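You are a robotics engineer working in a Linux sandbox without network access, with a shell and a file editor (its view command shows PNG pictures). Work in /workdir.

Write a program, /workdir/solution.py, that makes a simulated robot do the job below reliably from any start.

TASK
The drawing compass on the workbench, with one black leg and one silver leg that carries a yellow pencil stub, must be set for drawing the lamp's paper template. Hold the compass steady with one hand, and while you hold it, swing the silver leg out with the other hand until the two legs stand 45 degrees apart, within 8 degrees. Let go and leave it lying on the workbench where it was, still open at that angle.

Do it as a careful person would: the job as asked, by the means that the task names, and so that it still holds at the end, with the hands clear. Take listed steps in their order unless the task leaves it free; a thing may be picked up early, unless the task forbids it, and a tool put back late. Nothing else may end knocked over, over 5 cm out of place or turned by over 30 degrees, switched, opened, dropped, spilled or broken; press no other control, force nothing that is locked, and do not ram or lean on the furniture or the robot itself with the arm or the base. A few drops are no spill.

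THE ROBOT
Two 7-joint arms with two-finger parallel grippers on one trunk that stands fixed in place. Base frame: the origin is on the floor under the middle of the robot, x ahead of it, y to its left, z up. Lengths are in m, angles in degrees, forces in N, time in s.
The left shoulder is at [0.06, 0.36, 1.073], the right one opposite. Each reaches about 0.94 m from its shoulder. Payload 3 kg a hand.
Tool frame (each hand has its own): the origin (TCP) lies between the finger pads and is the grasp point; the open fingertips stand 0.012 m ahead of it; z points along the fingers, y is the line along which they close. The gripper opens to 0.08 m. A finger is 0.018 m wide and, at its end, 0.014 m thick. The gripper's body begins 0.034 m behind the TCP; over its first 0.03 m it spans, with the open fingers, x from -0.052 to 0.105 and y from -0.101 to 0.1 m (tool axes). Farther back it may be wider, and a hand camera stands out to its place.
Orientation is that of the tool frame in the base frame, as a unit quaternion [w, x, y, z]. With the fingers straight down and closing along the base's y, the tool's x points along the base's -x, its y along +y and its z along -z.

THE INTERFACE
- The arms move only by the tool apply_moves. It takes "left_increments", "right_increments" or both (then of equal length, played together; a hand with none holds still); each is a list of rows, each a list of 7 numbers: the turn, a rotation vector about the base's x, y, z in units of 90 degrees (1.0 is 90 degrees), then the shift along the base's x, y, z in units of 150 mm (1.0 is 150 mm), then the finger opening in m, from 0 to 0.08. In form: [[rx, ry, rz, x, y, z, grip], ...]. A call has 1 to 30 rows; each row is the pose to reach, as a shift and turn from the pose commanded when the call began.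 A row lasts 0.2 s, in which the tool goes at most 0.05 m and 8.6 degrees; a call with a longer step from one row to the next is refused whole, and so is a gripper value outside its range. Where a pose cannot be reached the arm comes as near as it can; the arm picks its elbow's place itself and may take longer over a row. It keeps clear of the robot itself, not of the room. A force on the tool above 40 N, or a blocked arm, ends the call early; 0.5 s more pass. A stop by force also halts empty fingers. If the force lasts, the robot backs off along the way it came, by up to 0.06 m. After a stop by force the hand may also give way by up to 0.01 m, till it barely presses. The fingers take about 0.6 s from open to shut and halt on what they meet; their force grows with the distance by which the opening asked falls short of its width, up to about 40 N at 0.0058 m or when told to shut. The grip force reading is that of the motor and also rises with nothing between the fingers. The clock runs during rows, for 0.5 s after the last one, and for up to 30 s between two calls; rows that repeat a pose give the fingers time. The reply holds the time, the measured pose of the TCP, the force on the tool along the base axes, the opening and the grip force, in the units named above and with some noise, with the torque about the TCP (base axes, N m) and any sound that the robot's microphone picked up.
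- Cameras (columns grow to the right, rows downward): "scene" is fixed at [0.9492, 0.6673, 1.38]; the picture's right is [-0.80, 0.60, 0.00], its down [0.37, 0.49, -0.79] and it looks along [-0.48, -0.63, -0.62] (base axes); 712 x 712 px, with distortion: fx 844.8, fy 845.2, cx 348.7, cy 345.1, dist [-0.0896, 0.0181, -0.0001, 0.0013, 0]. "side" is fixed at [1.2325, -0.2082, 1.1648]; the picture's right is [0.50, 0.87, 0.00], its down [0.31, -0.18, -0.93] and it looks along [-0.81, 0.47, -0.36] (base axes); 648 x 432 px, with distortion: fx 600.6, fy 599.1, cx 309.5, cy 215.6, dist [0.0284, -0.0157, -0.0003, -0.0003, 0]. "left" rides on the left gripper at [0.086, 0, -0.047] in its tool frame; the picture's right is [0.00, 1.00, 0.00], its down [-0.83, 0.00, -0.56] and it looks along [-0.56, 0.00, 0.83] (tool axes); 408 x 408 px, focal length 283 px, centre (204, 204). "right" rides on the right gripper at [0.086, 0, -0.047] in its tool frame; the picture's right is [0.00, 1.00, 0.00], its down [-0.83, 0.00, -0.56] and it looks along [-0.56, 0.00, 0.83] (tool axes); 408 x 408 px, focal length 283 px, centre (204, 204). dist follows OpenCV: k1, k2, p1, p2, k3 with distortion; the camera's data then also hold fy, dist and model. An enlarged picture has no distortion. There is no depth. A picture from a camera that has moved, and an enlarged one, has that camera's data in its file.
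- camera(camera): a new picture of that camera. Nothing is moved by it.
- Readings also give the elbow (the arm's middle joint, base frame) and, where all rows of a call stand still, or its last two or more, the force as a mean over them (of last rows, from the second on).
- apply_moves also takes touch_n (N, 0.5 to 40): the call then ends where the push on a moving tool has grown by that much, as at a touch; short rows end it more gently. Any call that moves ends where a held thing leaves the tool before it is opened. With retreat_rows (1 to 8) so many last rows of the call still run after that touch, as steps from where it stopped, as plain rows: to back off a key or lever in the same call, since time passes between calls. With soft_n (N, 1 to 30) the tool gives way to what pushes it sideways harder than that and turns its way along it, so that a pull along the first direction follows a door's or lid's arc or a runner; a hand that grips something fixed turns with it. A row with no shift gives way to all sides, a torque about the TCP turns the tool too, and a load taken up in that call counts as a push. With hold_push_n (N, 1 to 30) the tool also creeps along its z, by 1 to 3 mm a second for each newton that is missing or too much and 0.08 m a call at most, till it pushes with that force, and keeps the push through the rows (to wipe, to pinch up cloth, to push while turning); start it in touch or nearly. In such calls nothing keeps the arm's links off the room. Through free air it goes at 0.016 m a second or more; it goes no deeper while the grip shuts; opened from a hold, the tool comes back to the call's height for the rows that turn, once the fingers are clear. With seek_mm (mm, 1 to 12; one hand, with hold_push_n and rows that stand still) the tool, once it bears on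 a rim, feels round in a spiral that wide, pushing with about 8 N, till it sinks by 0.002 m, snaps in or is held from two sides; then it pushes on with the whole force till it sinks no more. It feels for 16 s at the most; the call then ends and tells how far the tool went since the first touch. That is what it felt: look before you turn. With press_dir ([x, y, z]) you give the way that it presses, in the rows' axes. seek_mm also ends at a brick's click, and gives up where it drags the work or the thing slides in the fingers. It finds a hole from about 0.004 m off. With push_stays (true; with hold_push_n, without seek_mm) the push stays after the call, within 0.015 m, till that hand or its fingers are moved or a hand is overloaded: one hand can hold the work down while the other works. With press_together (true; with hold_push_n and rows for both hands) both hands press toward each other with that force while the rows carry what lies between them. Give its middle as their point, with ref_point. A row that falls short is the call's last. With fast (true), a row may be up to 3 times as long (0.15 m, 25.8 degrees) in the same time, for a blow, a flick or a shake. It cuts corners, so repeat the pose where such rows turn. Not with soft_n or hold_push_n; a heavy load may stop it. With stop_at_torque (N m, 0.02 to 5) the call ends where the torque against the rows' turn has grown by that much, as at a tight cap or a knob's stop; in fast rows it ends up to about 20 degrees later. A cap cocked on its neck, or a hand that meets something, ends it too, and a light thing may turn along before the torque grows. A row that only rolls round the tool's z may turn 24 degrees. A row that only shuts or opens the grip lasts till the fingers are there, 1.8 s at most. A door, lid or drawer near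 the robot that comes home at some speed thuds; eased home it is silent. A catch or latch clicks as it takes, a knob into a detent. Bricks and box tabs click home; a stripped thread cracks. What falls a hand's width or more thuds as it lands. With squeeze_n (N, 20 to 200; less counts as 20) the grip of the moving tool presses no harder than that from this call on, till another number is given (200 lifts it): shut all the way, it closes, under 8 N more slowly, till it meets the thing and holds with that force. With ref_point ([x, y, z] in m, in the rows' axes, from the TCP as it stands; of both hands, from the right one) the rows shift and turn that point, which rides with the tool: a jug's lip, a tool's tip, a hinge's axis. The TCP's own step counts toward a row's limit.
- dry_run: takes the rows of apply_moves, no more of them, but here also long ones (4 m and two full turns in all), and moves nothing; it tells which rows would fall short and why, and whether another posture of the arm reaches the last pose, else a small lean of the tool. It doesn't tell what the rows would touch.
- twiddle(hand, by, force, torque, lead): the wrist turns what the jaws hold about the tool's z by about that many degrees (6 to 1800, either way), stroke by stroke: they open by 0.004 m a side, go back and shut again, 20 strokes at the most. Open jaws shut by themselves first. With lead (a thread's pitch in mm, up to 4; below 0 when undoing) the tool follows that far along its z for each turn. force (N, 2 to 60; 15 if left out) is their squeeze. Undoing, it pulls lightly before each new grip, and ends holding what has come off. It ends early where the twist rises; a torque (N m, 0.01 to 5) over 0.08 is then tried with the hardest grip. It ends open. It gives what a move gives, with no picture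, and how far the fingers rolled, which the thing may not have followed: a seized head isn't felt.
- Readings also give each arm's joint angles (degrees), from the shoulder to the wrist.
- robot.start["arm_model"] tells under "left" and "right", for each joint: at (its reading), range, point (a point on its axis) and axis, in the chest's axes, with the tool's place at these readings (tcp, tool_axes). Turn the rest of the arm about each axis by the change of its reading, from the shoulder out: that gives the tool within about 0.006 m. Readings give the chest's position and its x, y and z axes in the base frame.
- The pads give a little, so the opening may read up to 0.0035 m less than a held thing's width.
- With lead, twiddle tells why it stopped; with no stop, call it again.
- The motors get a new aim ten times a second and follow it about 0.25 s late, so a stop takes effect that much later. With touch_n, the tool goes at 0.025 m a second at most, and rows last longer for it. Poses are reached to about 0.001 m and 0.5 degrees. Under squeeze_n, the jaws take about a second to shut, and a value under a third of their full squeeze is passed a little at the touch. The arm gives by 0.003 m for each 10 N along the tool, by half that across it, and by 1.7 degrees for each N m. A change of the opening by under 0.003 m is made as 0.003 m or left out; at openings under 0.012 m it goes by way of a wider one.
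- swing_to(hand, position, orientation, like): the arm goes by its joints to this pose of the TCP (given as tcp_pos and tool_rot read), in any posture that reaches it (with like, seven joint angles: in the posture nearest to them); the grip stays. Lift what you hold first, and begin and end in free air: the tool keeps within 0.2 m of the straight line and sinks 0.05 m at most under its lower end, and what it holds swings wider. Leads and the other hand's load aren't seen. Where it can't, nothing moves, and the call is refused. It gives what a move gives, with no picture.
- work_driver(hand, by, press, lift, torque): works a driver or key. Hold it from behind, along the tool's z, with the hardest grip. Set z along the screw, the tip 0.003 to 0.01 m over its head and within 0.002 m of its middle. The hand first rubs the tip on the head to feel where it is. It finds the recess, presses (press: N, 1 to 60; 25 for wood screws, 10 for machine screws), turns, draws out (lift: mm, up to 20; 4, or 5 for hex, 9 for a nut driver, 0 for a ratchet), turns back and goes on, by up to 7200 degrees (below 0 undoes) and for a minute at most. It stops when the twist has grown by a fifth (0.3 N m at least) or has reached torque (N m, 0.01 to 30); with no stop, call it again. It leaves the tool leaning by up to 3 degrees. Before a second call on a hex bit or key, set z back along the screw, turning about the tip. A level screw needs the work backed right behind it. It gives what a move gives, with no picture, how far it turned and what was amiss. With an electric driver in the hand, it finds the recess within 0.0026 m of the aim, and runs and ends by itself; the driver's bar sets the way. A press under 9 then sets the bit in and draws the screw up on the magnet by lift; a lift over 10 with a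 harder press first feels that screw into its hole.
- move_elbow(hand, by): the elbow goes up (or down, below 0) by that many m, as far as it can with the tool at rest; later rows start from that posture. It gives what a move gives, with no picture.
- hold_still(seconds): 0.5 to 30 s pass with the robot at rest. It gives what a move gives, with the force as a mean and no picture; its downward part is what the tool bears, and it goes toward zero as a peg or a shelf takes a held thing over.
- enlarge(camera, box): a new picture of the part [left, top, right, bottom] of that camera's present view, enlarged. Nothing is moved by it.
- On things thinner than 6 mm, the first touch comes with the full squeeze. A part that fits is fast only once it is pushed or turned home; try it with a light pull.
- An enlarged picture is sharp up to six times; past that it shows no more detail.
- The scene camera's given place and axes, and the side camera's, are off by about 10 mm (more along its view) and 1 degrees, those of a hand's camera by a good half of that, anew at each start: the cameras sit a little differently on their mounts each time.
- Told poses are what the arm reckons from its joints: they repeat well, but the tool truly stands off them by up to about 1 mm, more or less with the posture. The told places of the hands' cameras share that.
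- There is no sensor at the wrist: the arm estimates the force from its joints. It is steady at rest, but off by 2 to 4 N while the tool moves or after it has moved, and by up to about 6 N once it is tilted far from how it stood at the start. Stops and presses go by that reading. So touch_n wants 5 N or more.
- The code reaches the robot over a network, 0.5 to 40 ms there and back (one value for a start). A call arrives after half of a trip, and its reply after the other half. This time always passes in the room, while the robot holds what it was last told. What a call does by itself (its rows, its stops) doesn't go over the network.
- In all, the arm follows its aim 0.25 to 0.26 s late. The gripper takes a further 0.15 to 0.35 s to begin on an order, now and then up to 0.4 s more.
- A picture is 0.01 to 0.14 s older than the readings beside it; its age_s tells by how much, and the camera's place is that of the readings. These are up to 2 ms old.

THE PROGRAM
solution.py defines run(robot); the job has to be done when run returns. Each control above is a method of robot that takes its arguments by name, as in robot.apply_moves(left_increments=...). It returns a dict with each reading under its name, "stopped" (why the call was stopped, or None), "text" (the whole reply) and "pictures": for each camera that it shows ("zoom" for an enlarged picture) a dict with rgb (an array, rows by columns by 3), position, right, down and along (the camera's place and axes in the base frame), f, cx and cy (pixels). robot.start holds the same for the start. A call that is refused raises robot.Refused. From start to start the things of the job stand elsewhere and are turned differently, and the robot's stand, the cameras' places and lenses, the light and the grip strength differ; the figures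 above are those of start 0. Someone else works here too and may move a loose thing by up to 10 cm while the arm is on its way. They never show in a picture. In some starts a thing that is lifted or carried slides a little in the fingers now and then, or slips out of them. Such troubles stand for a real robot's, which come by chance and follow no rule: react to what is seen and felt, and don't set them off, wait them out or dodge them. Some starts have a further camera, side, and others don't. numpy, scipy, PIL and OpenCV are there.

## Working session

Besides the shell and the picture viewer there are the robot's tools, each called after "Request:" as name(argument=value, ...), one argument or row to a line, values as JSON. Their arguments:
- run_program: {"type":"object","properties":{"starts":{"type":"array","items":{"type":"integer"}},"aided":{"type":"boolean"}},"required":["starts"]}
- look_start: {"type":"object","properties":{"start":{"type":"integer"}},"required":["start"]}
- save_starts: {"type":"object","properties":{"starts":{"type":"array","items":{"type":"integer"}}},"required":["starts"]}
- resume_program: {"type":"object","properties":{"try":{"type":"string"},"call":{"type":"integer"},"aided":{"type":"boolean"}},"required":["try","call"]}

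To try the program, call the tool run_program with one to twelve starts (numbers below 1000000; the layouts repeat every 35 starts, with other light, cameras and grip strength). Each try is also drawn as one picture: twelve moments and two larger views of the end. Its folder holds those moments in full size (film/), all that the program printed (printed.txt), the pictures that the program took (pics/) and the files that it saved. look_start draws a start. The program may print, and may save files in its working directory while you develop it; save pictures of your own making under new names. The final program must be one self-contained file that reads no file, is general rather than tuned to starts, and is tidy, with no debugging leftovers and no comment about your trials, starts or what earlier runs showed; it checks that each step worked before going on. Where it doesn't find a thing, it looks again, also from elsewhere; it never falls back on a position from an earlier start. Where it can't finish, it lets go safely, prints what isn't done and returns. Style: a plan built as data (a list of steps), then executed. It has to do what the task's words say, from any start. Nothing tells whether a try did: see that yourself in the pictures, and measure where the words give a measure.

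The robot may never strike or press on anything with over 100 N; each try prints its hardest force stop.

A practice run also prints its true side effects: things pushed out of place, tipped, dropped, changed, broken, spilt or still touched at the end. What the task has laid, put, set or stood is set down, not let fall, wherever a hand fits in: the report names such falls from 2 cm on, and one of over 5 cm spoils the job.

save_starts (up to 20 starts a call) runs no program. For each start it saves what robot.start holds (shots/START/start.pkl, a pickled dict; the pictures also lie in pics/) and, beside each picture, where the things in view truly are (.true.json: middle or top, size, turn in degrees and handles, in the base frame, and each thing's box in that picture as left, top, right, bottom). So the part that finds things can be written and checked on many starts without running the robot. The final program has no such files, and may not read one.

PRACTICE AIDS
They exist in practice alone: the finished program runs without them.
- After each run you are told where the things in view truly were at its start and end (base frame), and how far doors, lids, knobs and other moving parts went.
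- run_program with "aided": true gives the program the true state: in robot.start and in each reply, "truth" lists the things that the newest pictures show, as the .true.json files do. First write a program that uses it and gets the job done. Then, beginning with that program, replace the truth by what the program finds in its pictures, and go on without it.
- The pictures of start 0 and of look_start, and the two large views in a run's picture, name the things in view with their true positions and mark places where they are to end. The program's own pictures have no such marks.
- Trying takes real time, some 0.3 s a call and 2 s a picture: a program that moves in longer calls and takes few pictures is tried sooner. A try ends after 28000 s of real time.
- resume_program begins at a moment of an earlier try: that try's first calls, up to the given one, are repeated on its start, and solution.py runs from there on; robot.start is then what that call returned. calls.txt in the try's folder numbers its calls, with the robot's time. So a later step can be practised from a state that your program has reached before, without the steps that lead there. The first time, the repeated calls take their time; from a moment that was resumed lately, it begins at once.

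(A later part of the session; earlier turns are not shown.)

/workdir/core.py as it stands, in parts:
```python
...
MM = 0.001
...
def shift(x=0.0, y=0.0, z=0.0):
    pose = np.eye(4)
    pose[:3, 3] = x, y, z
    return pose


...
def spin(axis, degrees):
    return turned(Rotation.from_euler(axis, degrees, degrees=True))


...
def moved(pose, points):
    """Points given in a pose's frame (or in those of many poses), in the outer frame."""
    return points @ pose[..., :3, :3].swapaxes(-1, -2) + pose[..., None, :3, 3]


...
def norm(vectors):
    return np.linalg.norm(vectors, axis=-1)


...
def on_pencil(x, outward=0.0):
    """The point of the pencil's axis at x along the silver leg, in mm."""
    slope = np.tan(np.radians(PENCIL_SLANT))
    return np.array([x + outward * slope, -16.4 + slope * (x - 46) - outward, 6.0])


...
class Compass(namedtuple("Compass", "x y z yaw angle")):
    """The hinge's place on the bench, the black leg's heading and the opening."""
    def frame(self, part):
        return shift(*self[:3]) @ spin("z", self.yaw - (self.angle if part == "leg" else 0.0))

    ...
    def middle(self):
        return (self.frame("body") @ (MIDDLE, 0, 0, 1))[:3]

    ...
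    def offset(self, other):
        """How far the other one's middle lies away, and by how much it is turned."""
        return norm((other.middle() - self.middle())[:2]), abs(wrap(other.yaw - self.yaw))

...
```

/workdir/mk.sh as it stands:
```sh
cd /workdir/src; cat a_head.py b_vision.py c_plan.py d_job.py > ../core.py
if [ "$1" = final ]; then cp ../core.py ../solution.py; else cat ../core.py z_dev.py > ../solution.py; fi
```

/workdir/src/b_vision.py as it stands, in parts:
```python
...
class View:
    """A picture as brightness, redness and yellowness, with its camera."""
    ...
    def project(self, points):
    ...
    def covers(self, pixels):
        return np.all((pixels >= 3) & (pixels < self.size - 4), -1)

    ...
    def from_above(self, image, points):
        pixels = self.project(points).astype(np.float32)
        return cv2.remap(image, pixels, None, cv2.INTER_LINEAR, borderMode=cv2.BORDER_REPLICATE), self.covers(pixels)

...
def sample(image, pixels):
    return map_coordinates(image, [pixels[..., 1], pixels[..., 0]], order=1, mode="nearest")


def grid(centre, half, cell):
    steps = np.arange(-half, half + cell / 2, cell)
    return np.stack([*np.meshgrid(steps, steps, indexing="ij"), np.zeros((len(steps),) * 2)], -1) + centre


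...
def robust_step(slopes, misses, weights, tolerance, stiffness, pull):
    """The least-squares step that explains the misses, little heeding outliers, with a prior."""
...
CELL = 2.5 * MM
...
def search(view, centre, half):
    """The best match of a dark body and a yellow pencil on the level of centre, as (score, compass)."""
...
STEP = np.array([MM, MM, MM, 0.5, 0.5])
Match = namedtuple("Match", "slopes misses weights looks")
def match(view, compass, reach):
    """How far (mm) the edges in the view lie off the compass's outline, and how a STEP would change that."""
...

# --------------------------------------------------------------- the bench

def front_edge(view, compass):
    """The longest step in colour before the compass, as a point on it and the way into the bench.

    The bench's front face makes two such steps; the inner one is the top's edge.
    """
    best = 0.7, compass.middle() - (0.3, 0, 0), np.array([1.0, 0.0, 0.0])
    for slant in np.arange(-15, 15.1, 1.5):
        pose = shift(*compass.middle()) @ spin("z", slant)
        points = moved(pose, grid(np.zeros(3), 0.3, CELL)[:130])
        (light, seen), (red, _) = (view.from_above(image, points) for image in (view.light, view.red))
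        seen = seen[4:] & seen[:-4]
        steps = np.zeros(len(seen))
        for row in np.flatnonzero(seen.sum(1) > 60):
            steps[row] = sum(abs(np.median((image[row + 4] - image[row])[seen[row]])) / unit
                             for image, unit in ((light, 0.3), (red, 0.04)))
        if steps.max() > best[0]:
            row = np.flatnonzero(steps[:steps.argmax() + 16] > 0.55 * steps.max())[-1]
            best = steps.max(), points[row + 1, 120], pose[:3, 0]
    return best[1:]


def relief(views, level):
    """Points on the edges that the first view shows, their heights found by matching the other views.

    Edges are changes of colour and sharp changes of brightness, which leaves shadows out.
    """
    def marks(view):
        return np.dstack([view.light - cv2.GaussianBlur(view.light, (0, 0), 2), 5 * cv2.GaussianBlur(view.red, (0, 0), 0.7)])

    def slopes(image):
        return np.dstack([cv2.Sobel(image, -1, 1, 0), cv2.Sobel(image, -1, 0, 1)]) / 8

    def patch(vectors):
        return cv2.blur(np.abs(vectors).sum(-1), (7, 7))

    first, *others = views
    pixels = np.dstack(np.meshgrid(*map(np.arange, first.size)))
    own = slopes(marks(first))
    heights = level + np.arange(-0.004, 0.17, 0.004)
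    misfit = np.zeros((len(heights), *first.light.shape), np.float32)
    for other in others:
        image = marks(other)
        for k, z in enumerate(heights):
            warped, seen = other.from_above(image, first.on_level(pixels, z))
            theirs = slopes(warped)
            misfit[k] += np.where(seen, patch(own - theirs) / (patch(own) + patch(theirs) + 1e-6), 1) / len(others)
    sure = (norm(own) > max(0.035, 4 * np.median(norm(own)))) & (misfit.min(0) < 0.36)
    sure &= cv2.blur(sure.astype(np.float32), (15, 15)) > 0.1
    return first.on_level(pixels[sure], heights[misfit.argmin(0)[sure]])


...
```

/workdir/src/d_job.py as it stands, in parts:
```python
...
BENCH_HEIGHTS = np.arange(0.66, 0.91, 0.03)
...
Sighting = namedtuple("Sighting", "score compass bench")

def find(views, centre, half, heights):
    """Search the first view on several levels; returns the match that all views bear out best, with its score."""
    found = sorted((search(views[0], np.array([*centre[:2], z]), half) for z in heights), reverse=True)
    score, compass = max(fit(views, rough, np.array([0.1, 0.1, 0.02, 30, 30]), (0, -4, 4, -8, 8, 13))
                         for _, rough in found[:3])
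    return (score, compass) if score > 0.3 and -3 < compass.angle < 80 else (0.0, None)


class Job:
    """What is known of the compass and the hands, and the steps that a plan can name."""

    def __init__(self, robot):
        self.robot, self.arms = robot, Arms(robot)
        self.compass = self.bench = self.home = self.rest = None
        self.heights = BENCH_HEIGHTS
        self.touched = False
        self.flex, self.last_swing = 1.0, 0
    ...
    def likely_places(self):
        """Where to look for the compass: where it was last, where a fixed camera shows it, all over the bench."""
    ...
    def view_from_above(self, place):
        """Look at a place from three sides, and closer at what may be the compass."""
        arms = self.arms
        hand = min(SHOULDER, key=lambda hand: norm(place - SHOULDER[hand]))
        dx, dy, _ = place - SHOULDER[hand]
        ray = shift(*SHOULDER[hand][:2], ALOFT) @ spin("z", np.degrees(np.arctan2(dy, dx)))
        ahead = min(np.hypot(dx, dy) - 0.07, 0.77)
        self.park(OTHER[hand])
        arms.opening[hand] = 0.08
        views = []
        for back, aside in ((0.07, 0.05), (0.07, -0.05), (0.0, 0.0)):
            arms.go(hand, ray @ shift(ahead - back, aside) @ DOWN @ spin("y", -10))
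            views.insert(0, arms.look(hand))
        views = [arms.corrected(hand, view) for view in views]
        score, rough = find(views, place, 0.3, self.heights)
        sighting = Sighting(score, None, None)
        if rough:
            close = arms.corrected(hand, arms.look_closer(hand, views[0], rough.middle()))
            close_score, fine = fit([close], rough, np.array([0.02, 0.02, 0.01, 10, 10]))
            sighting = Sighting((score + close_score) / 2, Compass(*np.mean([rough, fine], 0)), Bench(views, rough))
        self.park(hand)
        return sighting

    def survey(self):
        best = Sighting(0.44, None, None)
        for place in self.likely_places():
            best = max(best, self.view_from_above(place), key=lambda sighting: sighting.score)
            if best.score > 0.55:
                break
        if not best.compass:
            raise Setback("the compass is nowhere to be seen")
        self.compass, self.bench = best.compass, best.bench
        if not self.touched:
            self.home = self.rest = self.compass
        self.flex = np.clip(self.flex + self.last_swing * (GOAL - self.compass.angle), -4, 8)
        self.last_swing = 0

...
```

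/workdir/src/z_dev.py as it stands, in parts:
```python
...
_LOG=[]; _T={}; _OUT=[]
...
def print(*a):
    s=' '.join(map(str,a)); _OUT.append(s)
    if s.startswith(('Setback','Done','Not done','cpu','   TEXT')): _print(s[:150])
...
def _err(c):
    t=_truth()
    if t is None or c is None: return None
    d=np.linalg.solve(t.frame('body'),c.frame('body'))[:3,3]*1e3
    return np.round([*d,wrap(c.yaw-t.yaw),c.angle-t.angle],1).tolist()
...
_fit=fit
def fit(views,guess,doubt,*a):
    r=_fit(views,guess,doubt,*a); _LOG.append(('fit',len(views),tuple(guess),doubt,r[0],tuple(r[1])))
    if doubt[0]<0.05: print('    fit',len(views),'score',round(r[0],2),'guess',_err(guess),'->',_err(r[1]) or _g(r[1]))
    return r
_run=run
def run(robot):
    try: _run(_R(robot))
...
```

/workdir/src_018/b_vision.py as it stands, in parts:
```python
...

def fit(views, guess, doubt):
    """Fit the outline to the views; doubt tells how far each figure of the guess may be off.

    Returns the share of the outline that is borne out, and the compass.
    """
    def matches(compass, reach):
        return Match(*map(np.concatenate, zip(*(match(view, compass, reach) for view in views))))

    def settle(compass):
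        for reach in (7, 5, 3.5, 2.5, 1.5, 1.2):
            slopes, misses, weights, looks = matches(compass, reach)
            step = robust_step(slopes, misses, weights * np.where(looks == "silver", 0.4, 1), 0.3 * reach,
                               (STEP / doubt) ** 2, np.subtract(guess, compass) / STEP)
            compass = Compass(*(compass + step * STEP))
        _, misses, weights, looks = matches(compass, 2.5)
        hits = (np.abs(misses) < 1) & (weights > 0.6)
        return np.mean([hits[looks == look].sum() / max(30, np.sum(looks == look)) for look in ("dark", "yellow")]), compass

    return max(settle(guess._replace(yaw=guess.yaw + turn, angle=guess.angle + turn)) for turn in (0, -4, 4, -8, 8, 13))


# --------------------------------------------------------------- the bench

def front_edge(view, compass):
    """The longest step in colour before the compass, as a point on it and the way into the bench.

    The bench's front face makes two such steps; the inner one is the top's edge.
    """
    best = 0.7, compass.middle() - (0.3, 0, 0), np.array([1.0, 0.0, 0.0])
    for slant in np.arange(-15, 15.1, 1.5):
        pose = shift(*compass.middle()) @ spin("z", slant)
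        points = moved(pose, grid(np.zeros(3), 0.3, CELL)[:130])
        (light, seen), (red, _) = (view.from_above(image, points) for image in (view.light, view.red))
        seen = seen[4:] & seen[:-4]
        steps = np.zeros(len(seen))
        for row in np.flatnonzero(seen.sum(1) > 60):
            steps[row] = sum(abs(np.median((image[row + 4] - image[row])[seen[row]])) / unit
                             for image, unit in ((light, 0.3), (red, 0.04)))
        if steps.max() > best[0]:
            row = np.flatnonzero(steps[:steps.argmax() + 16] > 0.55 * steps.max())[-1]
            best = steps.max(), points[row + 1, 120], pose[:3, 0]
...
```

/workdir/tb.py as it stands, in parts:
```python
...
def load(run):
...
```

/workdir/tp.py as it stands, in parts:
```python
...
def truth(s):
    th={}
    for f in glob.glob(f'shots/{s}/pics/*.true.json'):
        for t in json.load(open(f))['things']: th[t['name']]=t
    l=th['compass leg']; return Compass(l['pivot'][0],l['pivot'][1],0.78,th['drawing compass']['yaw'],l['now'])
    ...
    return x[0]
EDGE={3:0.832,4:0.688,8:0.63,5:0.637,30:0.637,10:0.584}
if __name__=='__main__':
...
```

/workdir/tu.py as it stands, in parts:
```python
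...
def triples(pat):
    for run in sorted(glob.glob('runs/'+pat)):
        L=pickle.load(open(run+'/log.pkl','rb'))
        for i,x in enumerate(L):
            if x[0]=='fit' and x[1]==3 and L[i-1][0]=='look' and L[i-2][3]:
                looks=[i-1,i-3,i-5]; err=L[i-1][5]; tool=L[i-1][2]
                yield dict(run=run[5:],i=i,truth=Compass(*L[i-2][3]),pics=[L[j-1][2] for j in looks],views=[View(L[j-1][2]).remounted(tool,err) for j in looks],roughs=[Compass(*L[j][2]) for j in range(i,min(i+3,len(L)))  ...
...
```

```bash
cd /workdir && python - <<'E'
def rep(a,b,n=1):
    global s
    assert s.count(a)==n,(a,s.count(a))
    s=s.replace(a,b)
s=open('src/b_vision.py').read()
a=s.index("def fit(views"); b=s.index("# --------------------------------------------------------------- the bench")
s=s[:a]+'''def fit(views, guess, doubt):
    """Fit the outline to the views; doubt tells how far each figure of the guess may be off.

    Returns the share of the outline that is borne out, and the compass.
    """
    def matches(reach):
        return Match(*map(np.concatenate, zip(*(match(view, compass, reach) for view in views))))

    compass = guess
    for reach in (7, 5, 3.5, 2.5, 1.5, 1.2):
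        slopes, misses, weights, looks = matches(reach)
        step = robust_step(slopes, misses, weights * np.where(looks == "silver", 0.4, 1), 0.3 * reach,
                           (STEP / doubt) ** 2, np.subtract(guess, compass) / STEP)
        compass = Compass(*(compass + step * STEP))
    _, misses, weights, looks = matches(2.5)
    hits = (np.abs(misses) < 1) & (weights > 0.6)
    return np.mean([hits[looks == look].sum() / max(30, np.sum(looks == look)) for look in ("dark", "yellow")]), compass


DARK_SPOTS = np.vstack([np.linspace((-28, 0, 7), (-7, 0, 7), 7), np.linspace((14, 5, 7), (108, 5, 7), 20)]) * MM
YELLOW_SPOTS = np.array([on_pencil(x) for x in (*range(52, 78, 4), *range(97, 114, 3))]) * MM


def colouring(view, compass):
    """From 0 to 1: how much darker than the bench the body is, and the pencil yellower."""
    def share(image, part, spots, full):
        pixels = view.project(moved(compass.frame(part), spots))
        contrast = sample(image, pixels) - np.median(sample(image, around))
        return np.mean(np.clip(contrast / full, 0, 1) * view.covers(pixels))

    around = view.project(grid(compass.middle(), 0.09, 0.015))
    return share(view.light, "body", DARK_SPOTS, -1.0) * share(view.yellow, "leg", YELLOW_SPOTS, 0.08)


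def find(views, centre, half, heights):
    """Search the first view on several levels; returns the match that all views bear out best, with its score.

    The black leg is tried at several turns, as it may be mistaken for a shadow.
    """
    found = sorted((search(views[0], np.array([*centre[:2], z]), half) for z in heights), reverse=True)
    best = 0.3, None
    for (_, rough), turn in itertools.product(found[:3], (0, -4, 4, -8, 8, 13)):
        guess = rough._replace(yaw=rough.yaw + turn, angle=rough.angle + turn)
        edges, compass = fit(views, guess, np.array([0.1, 0.1, 0.02, 30, 30]))
        score = (edges + np.mean([colouring(view, compass) for view in views])) / 2
        if score > best[0] and -3 < compass.angle < 80:
            best = score, compass
    return best


'''+s[b:]
a=s.index("def front_edge("); b=s.index("def relief(")
s=s[:a]+'''def front_edge(view, compass):
    """The longest step in colour before the compass, as a point on it and the way into the bench.

    The bench's front face makes two such steps; the inner one is the top's edge.
    The end of the view counts as a faint step, so that no unseen bench is relied on.
    """
    best = 0.0, compass.middle() - (0.1, 0, 0), np.array([1.0, 0.0, 0.0])
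    for slant in sorted(np.arange(-15, 15.1, 1.5), key=abs):
        pose = shift(*compass.middle()) @ spin("z", slant)
        points = moved(pose, grid(np.zeros(3), 0.3, CELL)[:130])
        (light, seen), (red, _) = (view.from_above(image, points) for image in (view.light, view.red))
        seen = seen[4:] & seen[:-4]
        rows, steps = np.flatnonzero(seen.sum(1) > 60), np.zeros(len(seen))
        for row in rows:
            steps[row] = sum(abs(np.median((image[row + 4] - image[row])[seen[row]])) / unit
                             for image, unit in ((light, 0.3), (red, 0.04)))
        steps[rows[:1]] = np.maximum(steps[rows[:1]], 0.7)
        if steps.max() > best[0]:
            row = np.flatnonzero(steps[:steps.argmax() + 16] > 0.55 * steps.max())[-1]
            best = steps.max(), points[row + 1, 120], pose[:3, 0]
    return best[1:]


'''+s[b:]
open('src/b_vision.py','w').write(s)

s=open('src/d_job.py').read()
a=s.index("def find("); b=s.index("class Job:")
s=s[:a]+s[b:]
rep('''            close_score, fine = fit([close], rough, np.array([0.02, 0.02, 0.01, 10, 10]))
            sighting = Sighting((score + close_score) / 2, Compass''','''            _, fine = fit([close], rough, np.array([0.02, 0.02, 0.01, 10, 10]))
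            sighting = Sighting(score, Compass''')
rep('''        best = Sighting(0.44, None, None)
        for place in self.likely_places():
            best = max(best, self.view_from_above(place), key=lambda sighting: sighting.score)
            if best.score > 0.55:
                break
''','''        best = Sighting(0.0, None, None)
        for place in self.likely_places():
            sighting = self.view_from_above(place)
            if sighting.compass and norm((sighting.compass.middle() - place)[:2]) > 0.07:
                sighting = self.view_from_above(sighting.compass.middle())
            best = max(best, sighting, key=lambda sighting: sighting.score)
            if best.score > 0.44:
                break
''')
open('src/d_job.py','w').write(s)
s=open('src/z_dev.py').read()
rep('''_run=run
''','''_find=find
def find(views,*a):
    r=_find(views,*a); print('    find',len(views),round(r[0],2),_err(r[1])); return r
_run=run
''')
rep("_LOG.append(('fit',len(views),tuple(guess),doubt,r[0],tuple(r[1])))","doubt[0]<0.05 and _LOG.append(('fit',len(views),tuple(guess),doubt,r[0],tuple(r[1])))")
open('src/z_dev.py','w').write(s)
E
sh mk.sh; cat > tc.py <<'E'
import pickle,sys,time
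from tp import *
for s in range(int(sys.argv[1]),35,2):
    st=pickle.load(open(f'shots/{s}/start.pkl','rb')); t=truth(s); row=[]
    for cam in ('scene','side'):
        if cam in st['pictures']:
            v=View(st['pictures'][cam]); sc,c=find([v],(0.8,0),0.5,BENCH_HEIGHTS[::2])
            row.append('%s %.2f %s %s'%(cam,sc,'%3.0f mm'%(t.offset(c)[0]*1e3) if c else 'none  ','' if v.covers(v.project(t.middle())) else 'OUT'))
    print(s,*row,flush=True)
E
cat > te3.py <<'E'
from tu import *
for s in triples(sys.argv[1]):
    if s['truth'].offset(s['roughs'][0])[0]<0.05:
        e,n=front_edge(s['views'][-1],s['truth']._replace(z=0.781)); print(int(s['run'].split('start')[1])%35,'%.3f %.2f'%(e[0],n[1]),end=' | ')
E
(OMP_NUM_THREADS=1 python tc.py 0 > /tmp/a.txt & OMP_NUM_THREADS=1 python tc.py 1 > /tmp/b.txt; wait); sort -n /tmp/a.txt /tmp/b.txt; python te3.py '01[68]_*'; python te3.py '020_start7[69]'
```

```text
0 scene 0.77  17 mm  side 0.46  23 mm 
1 scene 0.43  33 mm  side 0.78   7 mm 
2 scene 0.56  17 mm  side 0.76   7 mm 
3 scene 0.84  34 mm  side 0.30 none   
4 scene 0.84  20 mm  side 0.30 none   
5 scene 0.64   5 mm  side 0.68  10 mm 
6 scene 0.72  23 mm  side 0.55   2 mm 
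7 scene 0.81  17 mm  side 0.54  12 mm 
8 scene 0.87  12 mm  side 0.65  13 mm 
9 scene 0.79  10 mm  side 0.54   9 mm 
10 scene 0.65  19 mm  side 0.71   2 mm 
11 scene 0.74  33 mm  side 0.47   9 mm 
12 scene 0.49  18 mm  side 0.46  12 mm 
13 scene 0.75  33 mm  side 0.42   9 mm 
14 scene 0.76  22 mm  side 0.45   5 mm 
15 scene 0.76   9 mm  side 0.45 123 mm 
16 scene 0.45  26 mm  side 0.68  22 mm 
17 scene 0.69  27 mm  side 0.52  18 mm 
18 scene 0.57  10 mm  side 0.69   9 mm 
19 scene 0.54   7 mm  side 0.69  21 mm 
20 scene 0.67  34 mm  side 0.54 149 mm 
21 scene 0.67  17 mm  side 0.45  10 mm 
22 scene 0.85   9 mm  side 0.69  15 mm 
23 scene 0.86  24 mm  side 0.57  11 mm 
24 scene 0.78  11 mm  side 0.30 none   
25 scene 0.87  16 mm  side 0.62   8 mm 
26 scene 0.65   9 mm  side 0.56 123 mm 
27 scene 0.70  15 mm  side 0.55  11 mm 
28 scene 0.47   5 mm  side 0.39 348 mm 
29 scene 0.79  24 mm  side 0.71  10 mm 
30 scene 0.87  24 mm  side 0.41  18 mm 
31 scene 0.87  19 mm  side 0.59 283 mm 
32 scene 0.91   6 mm  side 0.50   9 mm 
33 scene 0.83  15 mm  side 0.38  23 mm 
34 scene 0.72  19 mm  side 0.61  10 mm 
3 0.832 0.00 | 3 0.831 0.00 | 3 0.830 0.00 | 3 0.831 0.00 | 3 0.827 0.00 | 3 0.827 0.00 | 3 0.828 0.00 | 0 0.634 0.00 | 0 0.632 0.00 | 1 0.658 0.00 | 1 0.661 0.00 | 2 0.584 0.00 | 2 0.582 0.00 | 3 0.822 0.00 | 3 0.824 0.00 | 3 0.824 0.00 | 4 0.681 0.03 | 4 0.681 0.00 | 4 0.681 0.00 | 5 0.635 0.00 | 5 0.634 0.00 | 6 0.609 0.00 | 6 0.649 0.00 | 6 0.619 0.00 | 7 0.632 0.00 | 7 0.630 0.00 | 8 0.633 0.03 | 8 0.630 0.00 | 8 0.631 0.00 | 3 0.832 0.00 | 3 0.832 0.00 | 3 0.832 0.00 | 21 0.628 0.00 | 21 0.632 0.00 | 22 0.634 0.00 | 22 0.634 0.00 | 23 0.584 0.00 | 23 0.583 0.00 | 24 0.660 0.00 | 24 0.657 0.00 | 25 0.636 0.00 | 25 0.636 0.00 | 26 0.585 0.03 | 26 0.584 0.03 | 27 0.581 0.00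 | 27 0.580 0.00 | 28 0.679 0.00 | 28 0.679 0.00 | 29 0.584 0.03 | 29 0.584 0.03 | 30 0.634 0.00 | 30 0.633 0.00 | 31 0.633 0.00 | 31 0.633 0.00 | 32 0.631 0.00 | 32 0.629 0.00 | 6 0.621 0.00 | 6 0.606 0.00 | 6 0.626 0.00 | 6 0.579 0.00 | 6 0.611 0.00 | 6 0.621 0.00 | 6 0.606 0.00 | 6 0.629 0.00 | 6 0.579 0.00 | 6 0.610 0.00 | 9 0.680 0.00 | 9 0.680 0.00 | 
```

```bash
cd /workdir && sed -i 's/EDGE={3:0.832,/EDGE={1:0.66,6:0.625,9:0.68,24:0.66,33:0.62,16:0.67,3:0.832,/' tp.py && python tp.py 1 6 9 24 33 16; sed -i 's/6:0.625/6:0.65/' tp.py; python tp.py 6; sh mk.sh; python -c "import solution"
```

```text
1 [0.83 0.11] -62.0 take l:body:out14 slide (-40 0 -20) take r:leg:out19 swing r:leg:out19 secure l:body:out14 leave r slide (0 0 0) leave l cost 230 t 0.4
6 [0.78 0.17] 157.0 take l:leg:out19 slide (-80 -20 -50) take r:body:out14 swing l:leg:out19 secure r:body:out14 leave r slide (0 0 0) leave l cost 325 t 0.5
9 [0.87 0.08] -39.0 take l:body:out14 slide (-60 -20 -40) take r:leg:out19 swing r:leg:out19 secure l:body:out14 leave r slide (0 0 0) leave l cost 278 t 0.5
24 [0.85 0.01] -55.0 take l:body:out14 slide (-40 0 -20) take r:leg:out19 swing r:leg:out19 secure l:body:out14 leave r slide (0 0 0) leave l cost 226 t 0.3
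33 [0.79 0.09] -46.0 take l:body:out14 slide (0 0 -30) take r:leg:out19 swing r:leg:out19 secure l:body:out14 leave r slide (0 0 0) leave l cost 198 t 0.3
16 [ 0.87 -0.04] -12.0 take l:body:out14 slide (-40 -0 -60) take r:leg:out19 swing r:leg:out19 secure l:body:out14 leave r slide (0 0 0) leave l cost 291 t 0.6
6 [0.78 0.17] 157.0 take l:leg:out19 slide (-80 -20 -50) take r:body:out14 swing l:leg:out19 secure r:body:out14 leave r slide (0 0 0) leave l cost 325 t 0.5
```

Request:
run_program(
  starts=[76,84,85,86,87,88,89,94,103,106,111,114],
  aided=true,
)

```text
start 76: the program ran to its end; ended at 136 s after 65 calls; force stops 0; side effects: none; picture: runs/021_start76/film.png
truly, at the start (base frame, m): drawing compass middle [0.784, 0.172, 0.786], turned 157.0 degrees; compass leg middle [0.78, 0.2, 0.786], turned to 12.0 degrees (shut 0.0, open 75.0)
truly, at the end (base frame, m): drawing compass middle [0.784, 0.17, 0.786], turned 166.0 degrees; compass leg middle [0.809, 0.224, 0.786], turned to 47.2 degrees (shut 0.0, open 75.0)
truly, parts that move: compass leg turns from 0 (shut) to 75 (open) degrees: 12 at the start, 12 to 47.2 on the way, 47.2 at the end
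Done: the compass lies in its place, open at 47 degrees.
cpu 28

start 84: the program ran to its end; ended at 126 s after 61 calls; force stops 0; side effects: none; picture: runs/021_start84/film.png
truly, at the start (base frame, m): drawing compass middle [0.668, 0.113, 0.786], turned -172.0 degrees; compass leg middle [0.65, 0.135, 0.786], turned to 12.0 degrees (shut 0.0, open 75.0); pipe lamp body middle [0.958, 0.36, 0.836], turned -114.0 degrees; marked pipe middle [0.92, 0.63, 0.848], turned -90.0 degrees
truly, at the end (base frame, m): drawing compass middle [0.667, 0.113, 0.786], turned -170.0 degrees; compass leg middle [0.668, 0.173, 0.786], turned to 47.4 degrees (shut 0.0, open 75.0)
truly, parts that move: compass leg turns from 0 (shut) to 75 (open) degrees: 12 at the start, 12 to 47.4 on the way, 47.4 at the end
Done: the compass lies in its place, open at 48 degrees.
cpu 28

start 85: the program ran to its end; ended at 121 s after 59 calls; force stops 0; side effects: none; picture: runs/021_start85/film.png
truly, at the start (base frame, m): drawing compass middle [0.706, -0.105, 0.786], turned 142.0 degrees; compass leg middle [0.709, -0.077, 0.786], turned to 12.0 degrees (shut 0.0, open 75.0)
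truly, at the end (base frame, m): drawing compass middle [0.706, -0.103, 0.786], turned 141.0 degrees; compass leg middle [0.75, -0.065, 0.786], turned to 46.2 degrees (shut 0.0, open 75.0)
truly, parts that move: compass leg turns from 0 (shut) to 75 (open) degrees: 12 at the start, 11.2 to 46.8 on the way, 46.2 at the end
Done: the compass lies in its place, open at 46 degrees.
cpu 27

start 86: the program ran to its end; ended at 138 s after 63 calls; force stops 0; side effects: none; picture: runs/021_start86/film.png
truly, at the start (base frame, m): drawing compass middle [0.871, -0.038, 0.786], turned -12.0 degrees; compass leg middle [0.881, -0.065, 0.786], turned to 12.0 degrees (shut 0.0, open 75.0)
truly, at the end (base frame, m): drawing compass middle [0.868, -0.036, 0.786], turned -12.0 degrees; compass leg middle [0.847, -0.089, 0.786], turned to 45.7 degrees (shut 0.0, open 75.0)
truly, parts that move: compass leg turns from 0 (shut) to 75 (open) degrees: 12 at the start, 12 to 45.7 on the way, 45.7 at the end
Done: the compass lies in its place, open at 46 degrees.
cpu 28

start 87: the program ran to its end; ended at 130 s after 63 calls; force stops 0; side effects: none; picture: runs/021_start87/film.png
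truly, at the start (base frame, m): drawing compass middle [0.692, -0.067, 0.786], turned -179.0 degrees; compass leg middle [0.677, -0.043, 0.786], turned to 12.0 degrees (shut 0.0, open 75.0); pencil middle [0.842, -0.535, 0.784], turned 4.0 degrees
truly, at the end (base frame, m): drawing compass middle [0.692, -0.068, 0.786], turned -178.0 degrees; compass leg middle [0.701, -0.01, 0.786], turned to 46.3 degrees (shut 0.0, open 75.0)
truly, parts that move: compass leg turns from 0 (shut) to 75 (open) degrees: 12 at the start, 11.9 to 46.8 on the way, 46.3 at the end
Done: the compass lies in its place, open at 46 degrees.
cpu 27

start 88: the program ran to its end; ended at 133 s after 63 calls; force stops 0; side effects: none; picture: runs/021_start88/film.png
truly, at the start (base frame, m): drawing compass middle [0.763, -0.098, 0.786], turned 52.0 degrees; compass leg middle [0.791, -0.101, 0.786], turned to 12.0 degrees (shut 0.0, open 75.0)
truly, at the end (base frame, m): drawing compass middle [0.758, -0.092, 0.786], turned 51.0 degrees; compass leg middle [0.796, -0.134, 0.786], turned to 44.3 degrees (shut 0.0, open 75.0)
truly, parts that move: compass leg turns from 0 (shut) to 75 (open) degrees: 12 at the start, 12 to 44.3 on the way, 44.3 at the end
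Done: the compass lies in its place, open at 44 degrees.
cpu 27

start 89: the program ran to its end; ended at 119 s after 61 calls; force stops 0; side effects: none; picture: runs/021_start89/film.png
truly, at the start (base frame, m): drawing compass middle [0.755, 0.136, 0.786], turned -49.0 degrees; compass leg middle [0.746, 0.109, 0.786], turned to 12.0 degrees (shut 0.0, open 75.0); teaspoon middle [0.93, -0.115, 0.787], turned -8.0 degrees; paper sheet middle [0.955, -0.35, 0.78], its own corners [[0.847, -0.204, 0.78], [0.853, -0.5, 0.78], [1.062, -0.497, 0.78], [1.057, -0.2, 0.78]], 100% lying open; pipe lamp body middle [0.958, 0.31, 0.836], turned -114.0 degrees; pencil middle [0.867, -0.535, 0.784], turned 4.0 degrees
truly, at the end (base frame, m): drawing compass middle [0.755, 0.135, 0.786], turned -50.0 degrees; compass leg middle [0.705, 0.106, 0.786], turned to 45.4 degrees (shut 0.0, open 75.0)
truly, parts that move: compass leg turns from 0 (shut) to 75 (open) degrees: 12 at the start, 11.9 to 45.4 on the way, 45.4 at the end
Done: the compass lies in its place, open at 46 degrees.
cpu 27

start 94: the program ran to its end; ended at 127 s after 61 calls; force stops 0; side effects: none; picture: runs/021_start94/film.png
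truly, at the start (base frame, m): drawing compass middle [0.853, 0.01, 0.786], turned -55.0 degrees; compass leg middle [0.841, -0.016, 0.786], turned to 12.0 degrees (shut 0.0, open 75.0); pencil middle [0.852, -0.535, 0.784], turned 4.0 degrees
truly, at the end (base frame, m): drawing compass middle [0.852, 0.013, 0.786], turned -55.0 degrees; compass leg middle [0.8, -0.012, 0.786], turned to 45.2 degrees (shut 0.0, open 75.0)
truly, parts that move: compass leg turns from 0 (shut) to 75 (open) degrees: 12 at the start, 11.9 to 45.2 on the way, 45.2 at the end
Done: the compass lies in its place, open at 46 degrees.
cpu 27

start 103: the program ran to its end; ended at 125 s after 61 calls; force stops 0; side effects: none; picture: runs/021_start103/film.png
truly, at the start (base frame, m): drawing compass middle [0.79, 0.087, 0.786], turned -46.0 degrees; compass leg middle [0.783, 0.059, 0.786], turned to 12.0 degrees (shut 0.0, open 75.0); teaspoon middle [0.93, -0.165, 0.787], turned -8.0 degrees; marked pipe middle [0.92, 0.53, 0.848], turned -90.0 degrees
truly, at the end (base frame, m): drawing compass middle [0.793, 0.088, 0.786], turned -45.0 degrees; compass leg middle [0.745, 0.055, 0.786], turned to 46.0 degrees (shut 0.0, open 75.0)
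truly, parts that move: compass leg turns from 0 (shut) to 75 (open) degrees: 12 at the start, 11.6 to 46 on the way, 46 at the end
Done: the compass lies in its place, open at 48 degrees.
cpu 27

start 106: the program ran to its end; ended at 128 s after 61 calls; force stops 0; side effects: none; picture: runs/021_start106/film.png
truly, at the start (base frame, m): drawing compass middle [0.833, 0.11, 0.786], turned -62.0 degrees; compass leg middle [0.819, 0.086, 0.786], turned to 12.0 degrees (shut 0.0, open 75.0); teaspoon middle [0.93, -0.115, 0.787], turned -8.0 degrees; paper sheet middle [0.955, -0.35, 0.78], its own corners [[0.847, -0.204, 0.78], [0.853, -0.5, 0.78], [1.062, -0.497, 0.78], [1.057, -0.2, 0.78]], 100% lying open
truly, at the end (base frame, m): drawing compass middle [0.835, 0.108, 0.786], turned -61.0 degrees; compass leg middle [0.779, 0.09, 0.786], turned to 46.9 degrees (shut 0.0, open 75.0)
truly, parts that move: compass leg turns from 0 (shut) to 75 (open) degrees: 12 at the start, 12 to 48.5 on the way, 46.9 at the end
Done: the compass lies in its place, open at 47 degrees.
cpu 29

start 111: the program ran to its end; ended at 135 s after 63 calls; force stops 0; side effects: none; picture: runs/021_start111/film.png
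truly, at the start (base frame, m): drawing compass middle [0.784, 0.172, 0.786], turned 157.0 degrees; compass leg middle [0.78, 0.2, 0.786], turned to 12.0 degrees (shut 0.0, open 75.0); pipe lamp body middle [0.958, 0.31, 0.836], turned -114.0 degrees; marked pipe middle [0.92, 0.58, 0.848], turned -90.0 degrees
truly, at the end (base frame, m): drawing compass middle [0.788, 0.174, 0.786], turned 158.0 degrees; compass leg middle [0.818, 0.222, 0.786], turned to 45.5 degrees (shut 0.0, open 75.0)
truly, parts that move: compass leg turns from 0 (shut) to 75 (open) degrees: 12 at the start, 12 to 45.5 on the way, 45.5 at the end
Done: the compass lies in its place, open at 46 degrees.
cpu 27

start 114: the program ran to its end; ended at 131 s after 61 calls; force stops 0; side effects: none; picture: runs/021_start114/film.png
truly, at the start (base frame, m): drawing compass middle [0.872, 0.078, 0.786], turned -39.0 degrees; compass leg middle [0.869, 0.049, 0.786], turned to 12.0 degrees (shut 0.0, open 75.0)
truly, at the end (base frame, m): drawing compass middle [0.875, 0.082, 0.786], turned -38.0 degrees; compass leg middle [0.832, 0.043, 0.786], turned to 46.4 degrees (shut 0.0, open 75.0)
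truly, parts that move: compass leg turns from 0 (shut) to 75 (open) degrees: 12 at the start, 12 to 46.4 on the way, 46.4 at the end
Done: the compass lies in its place, open at 48 degrees.
cpu 27
```

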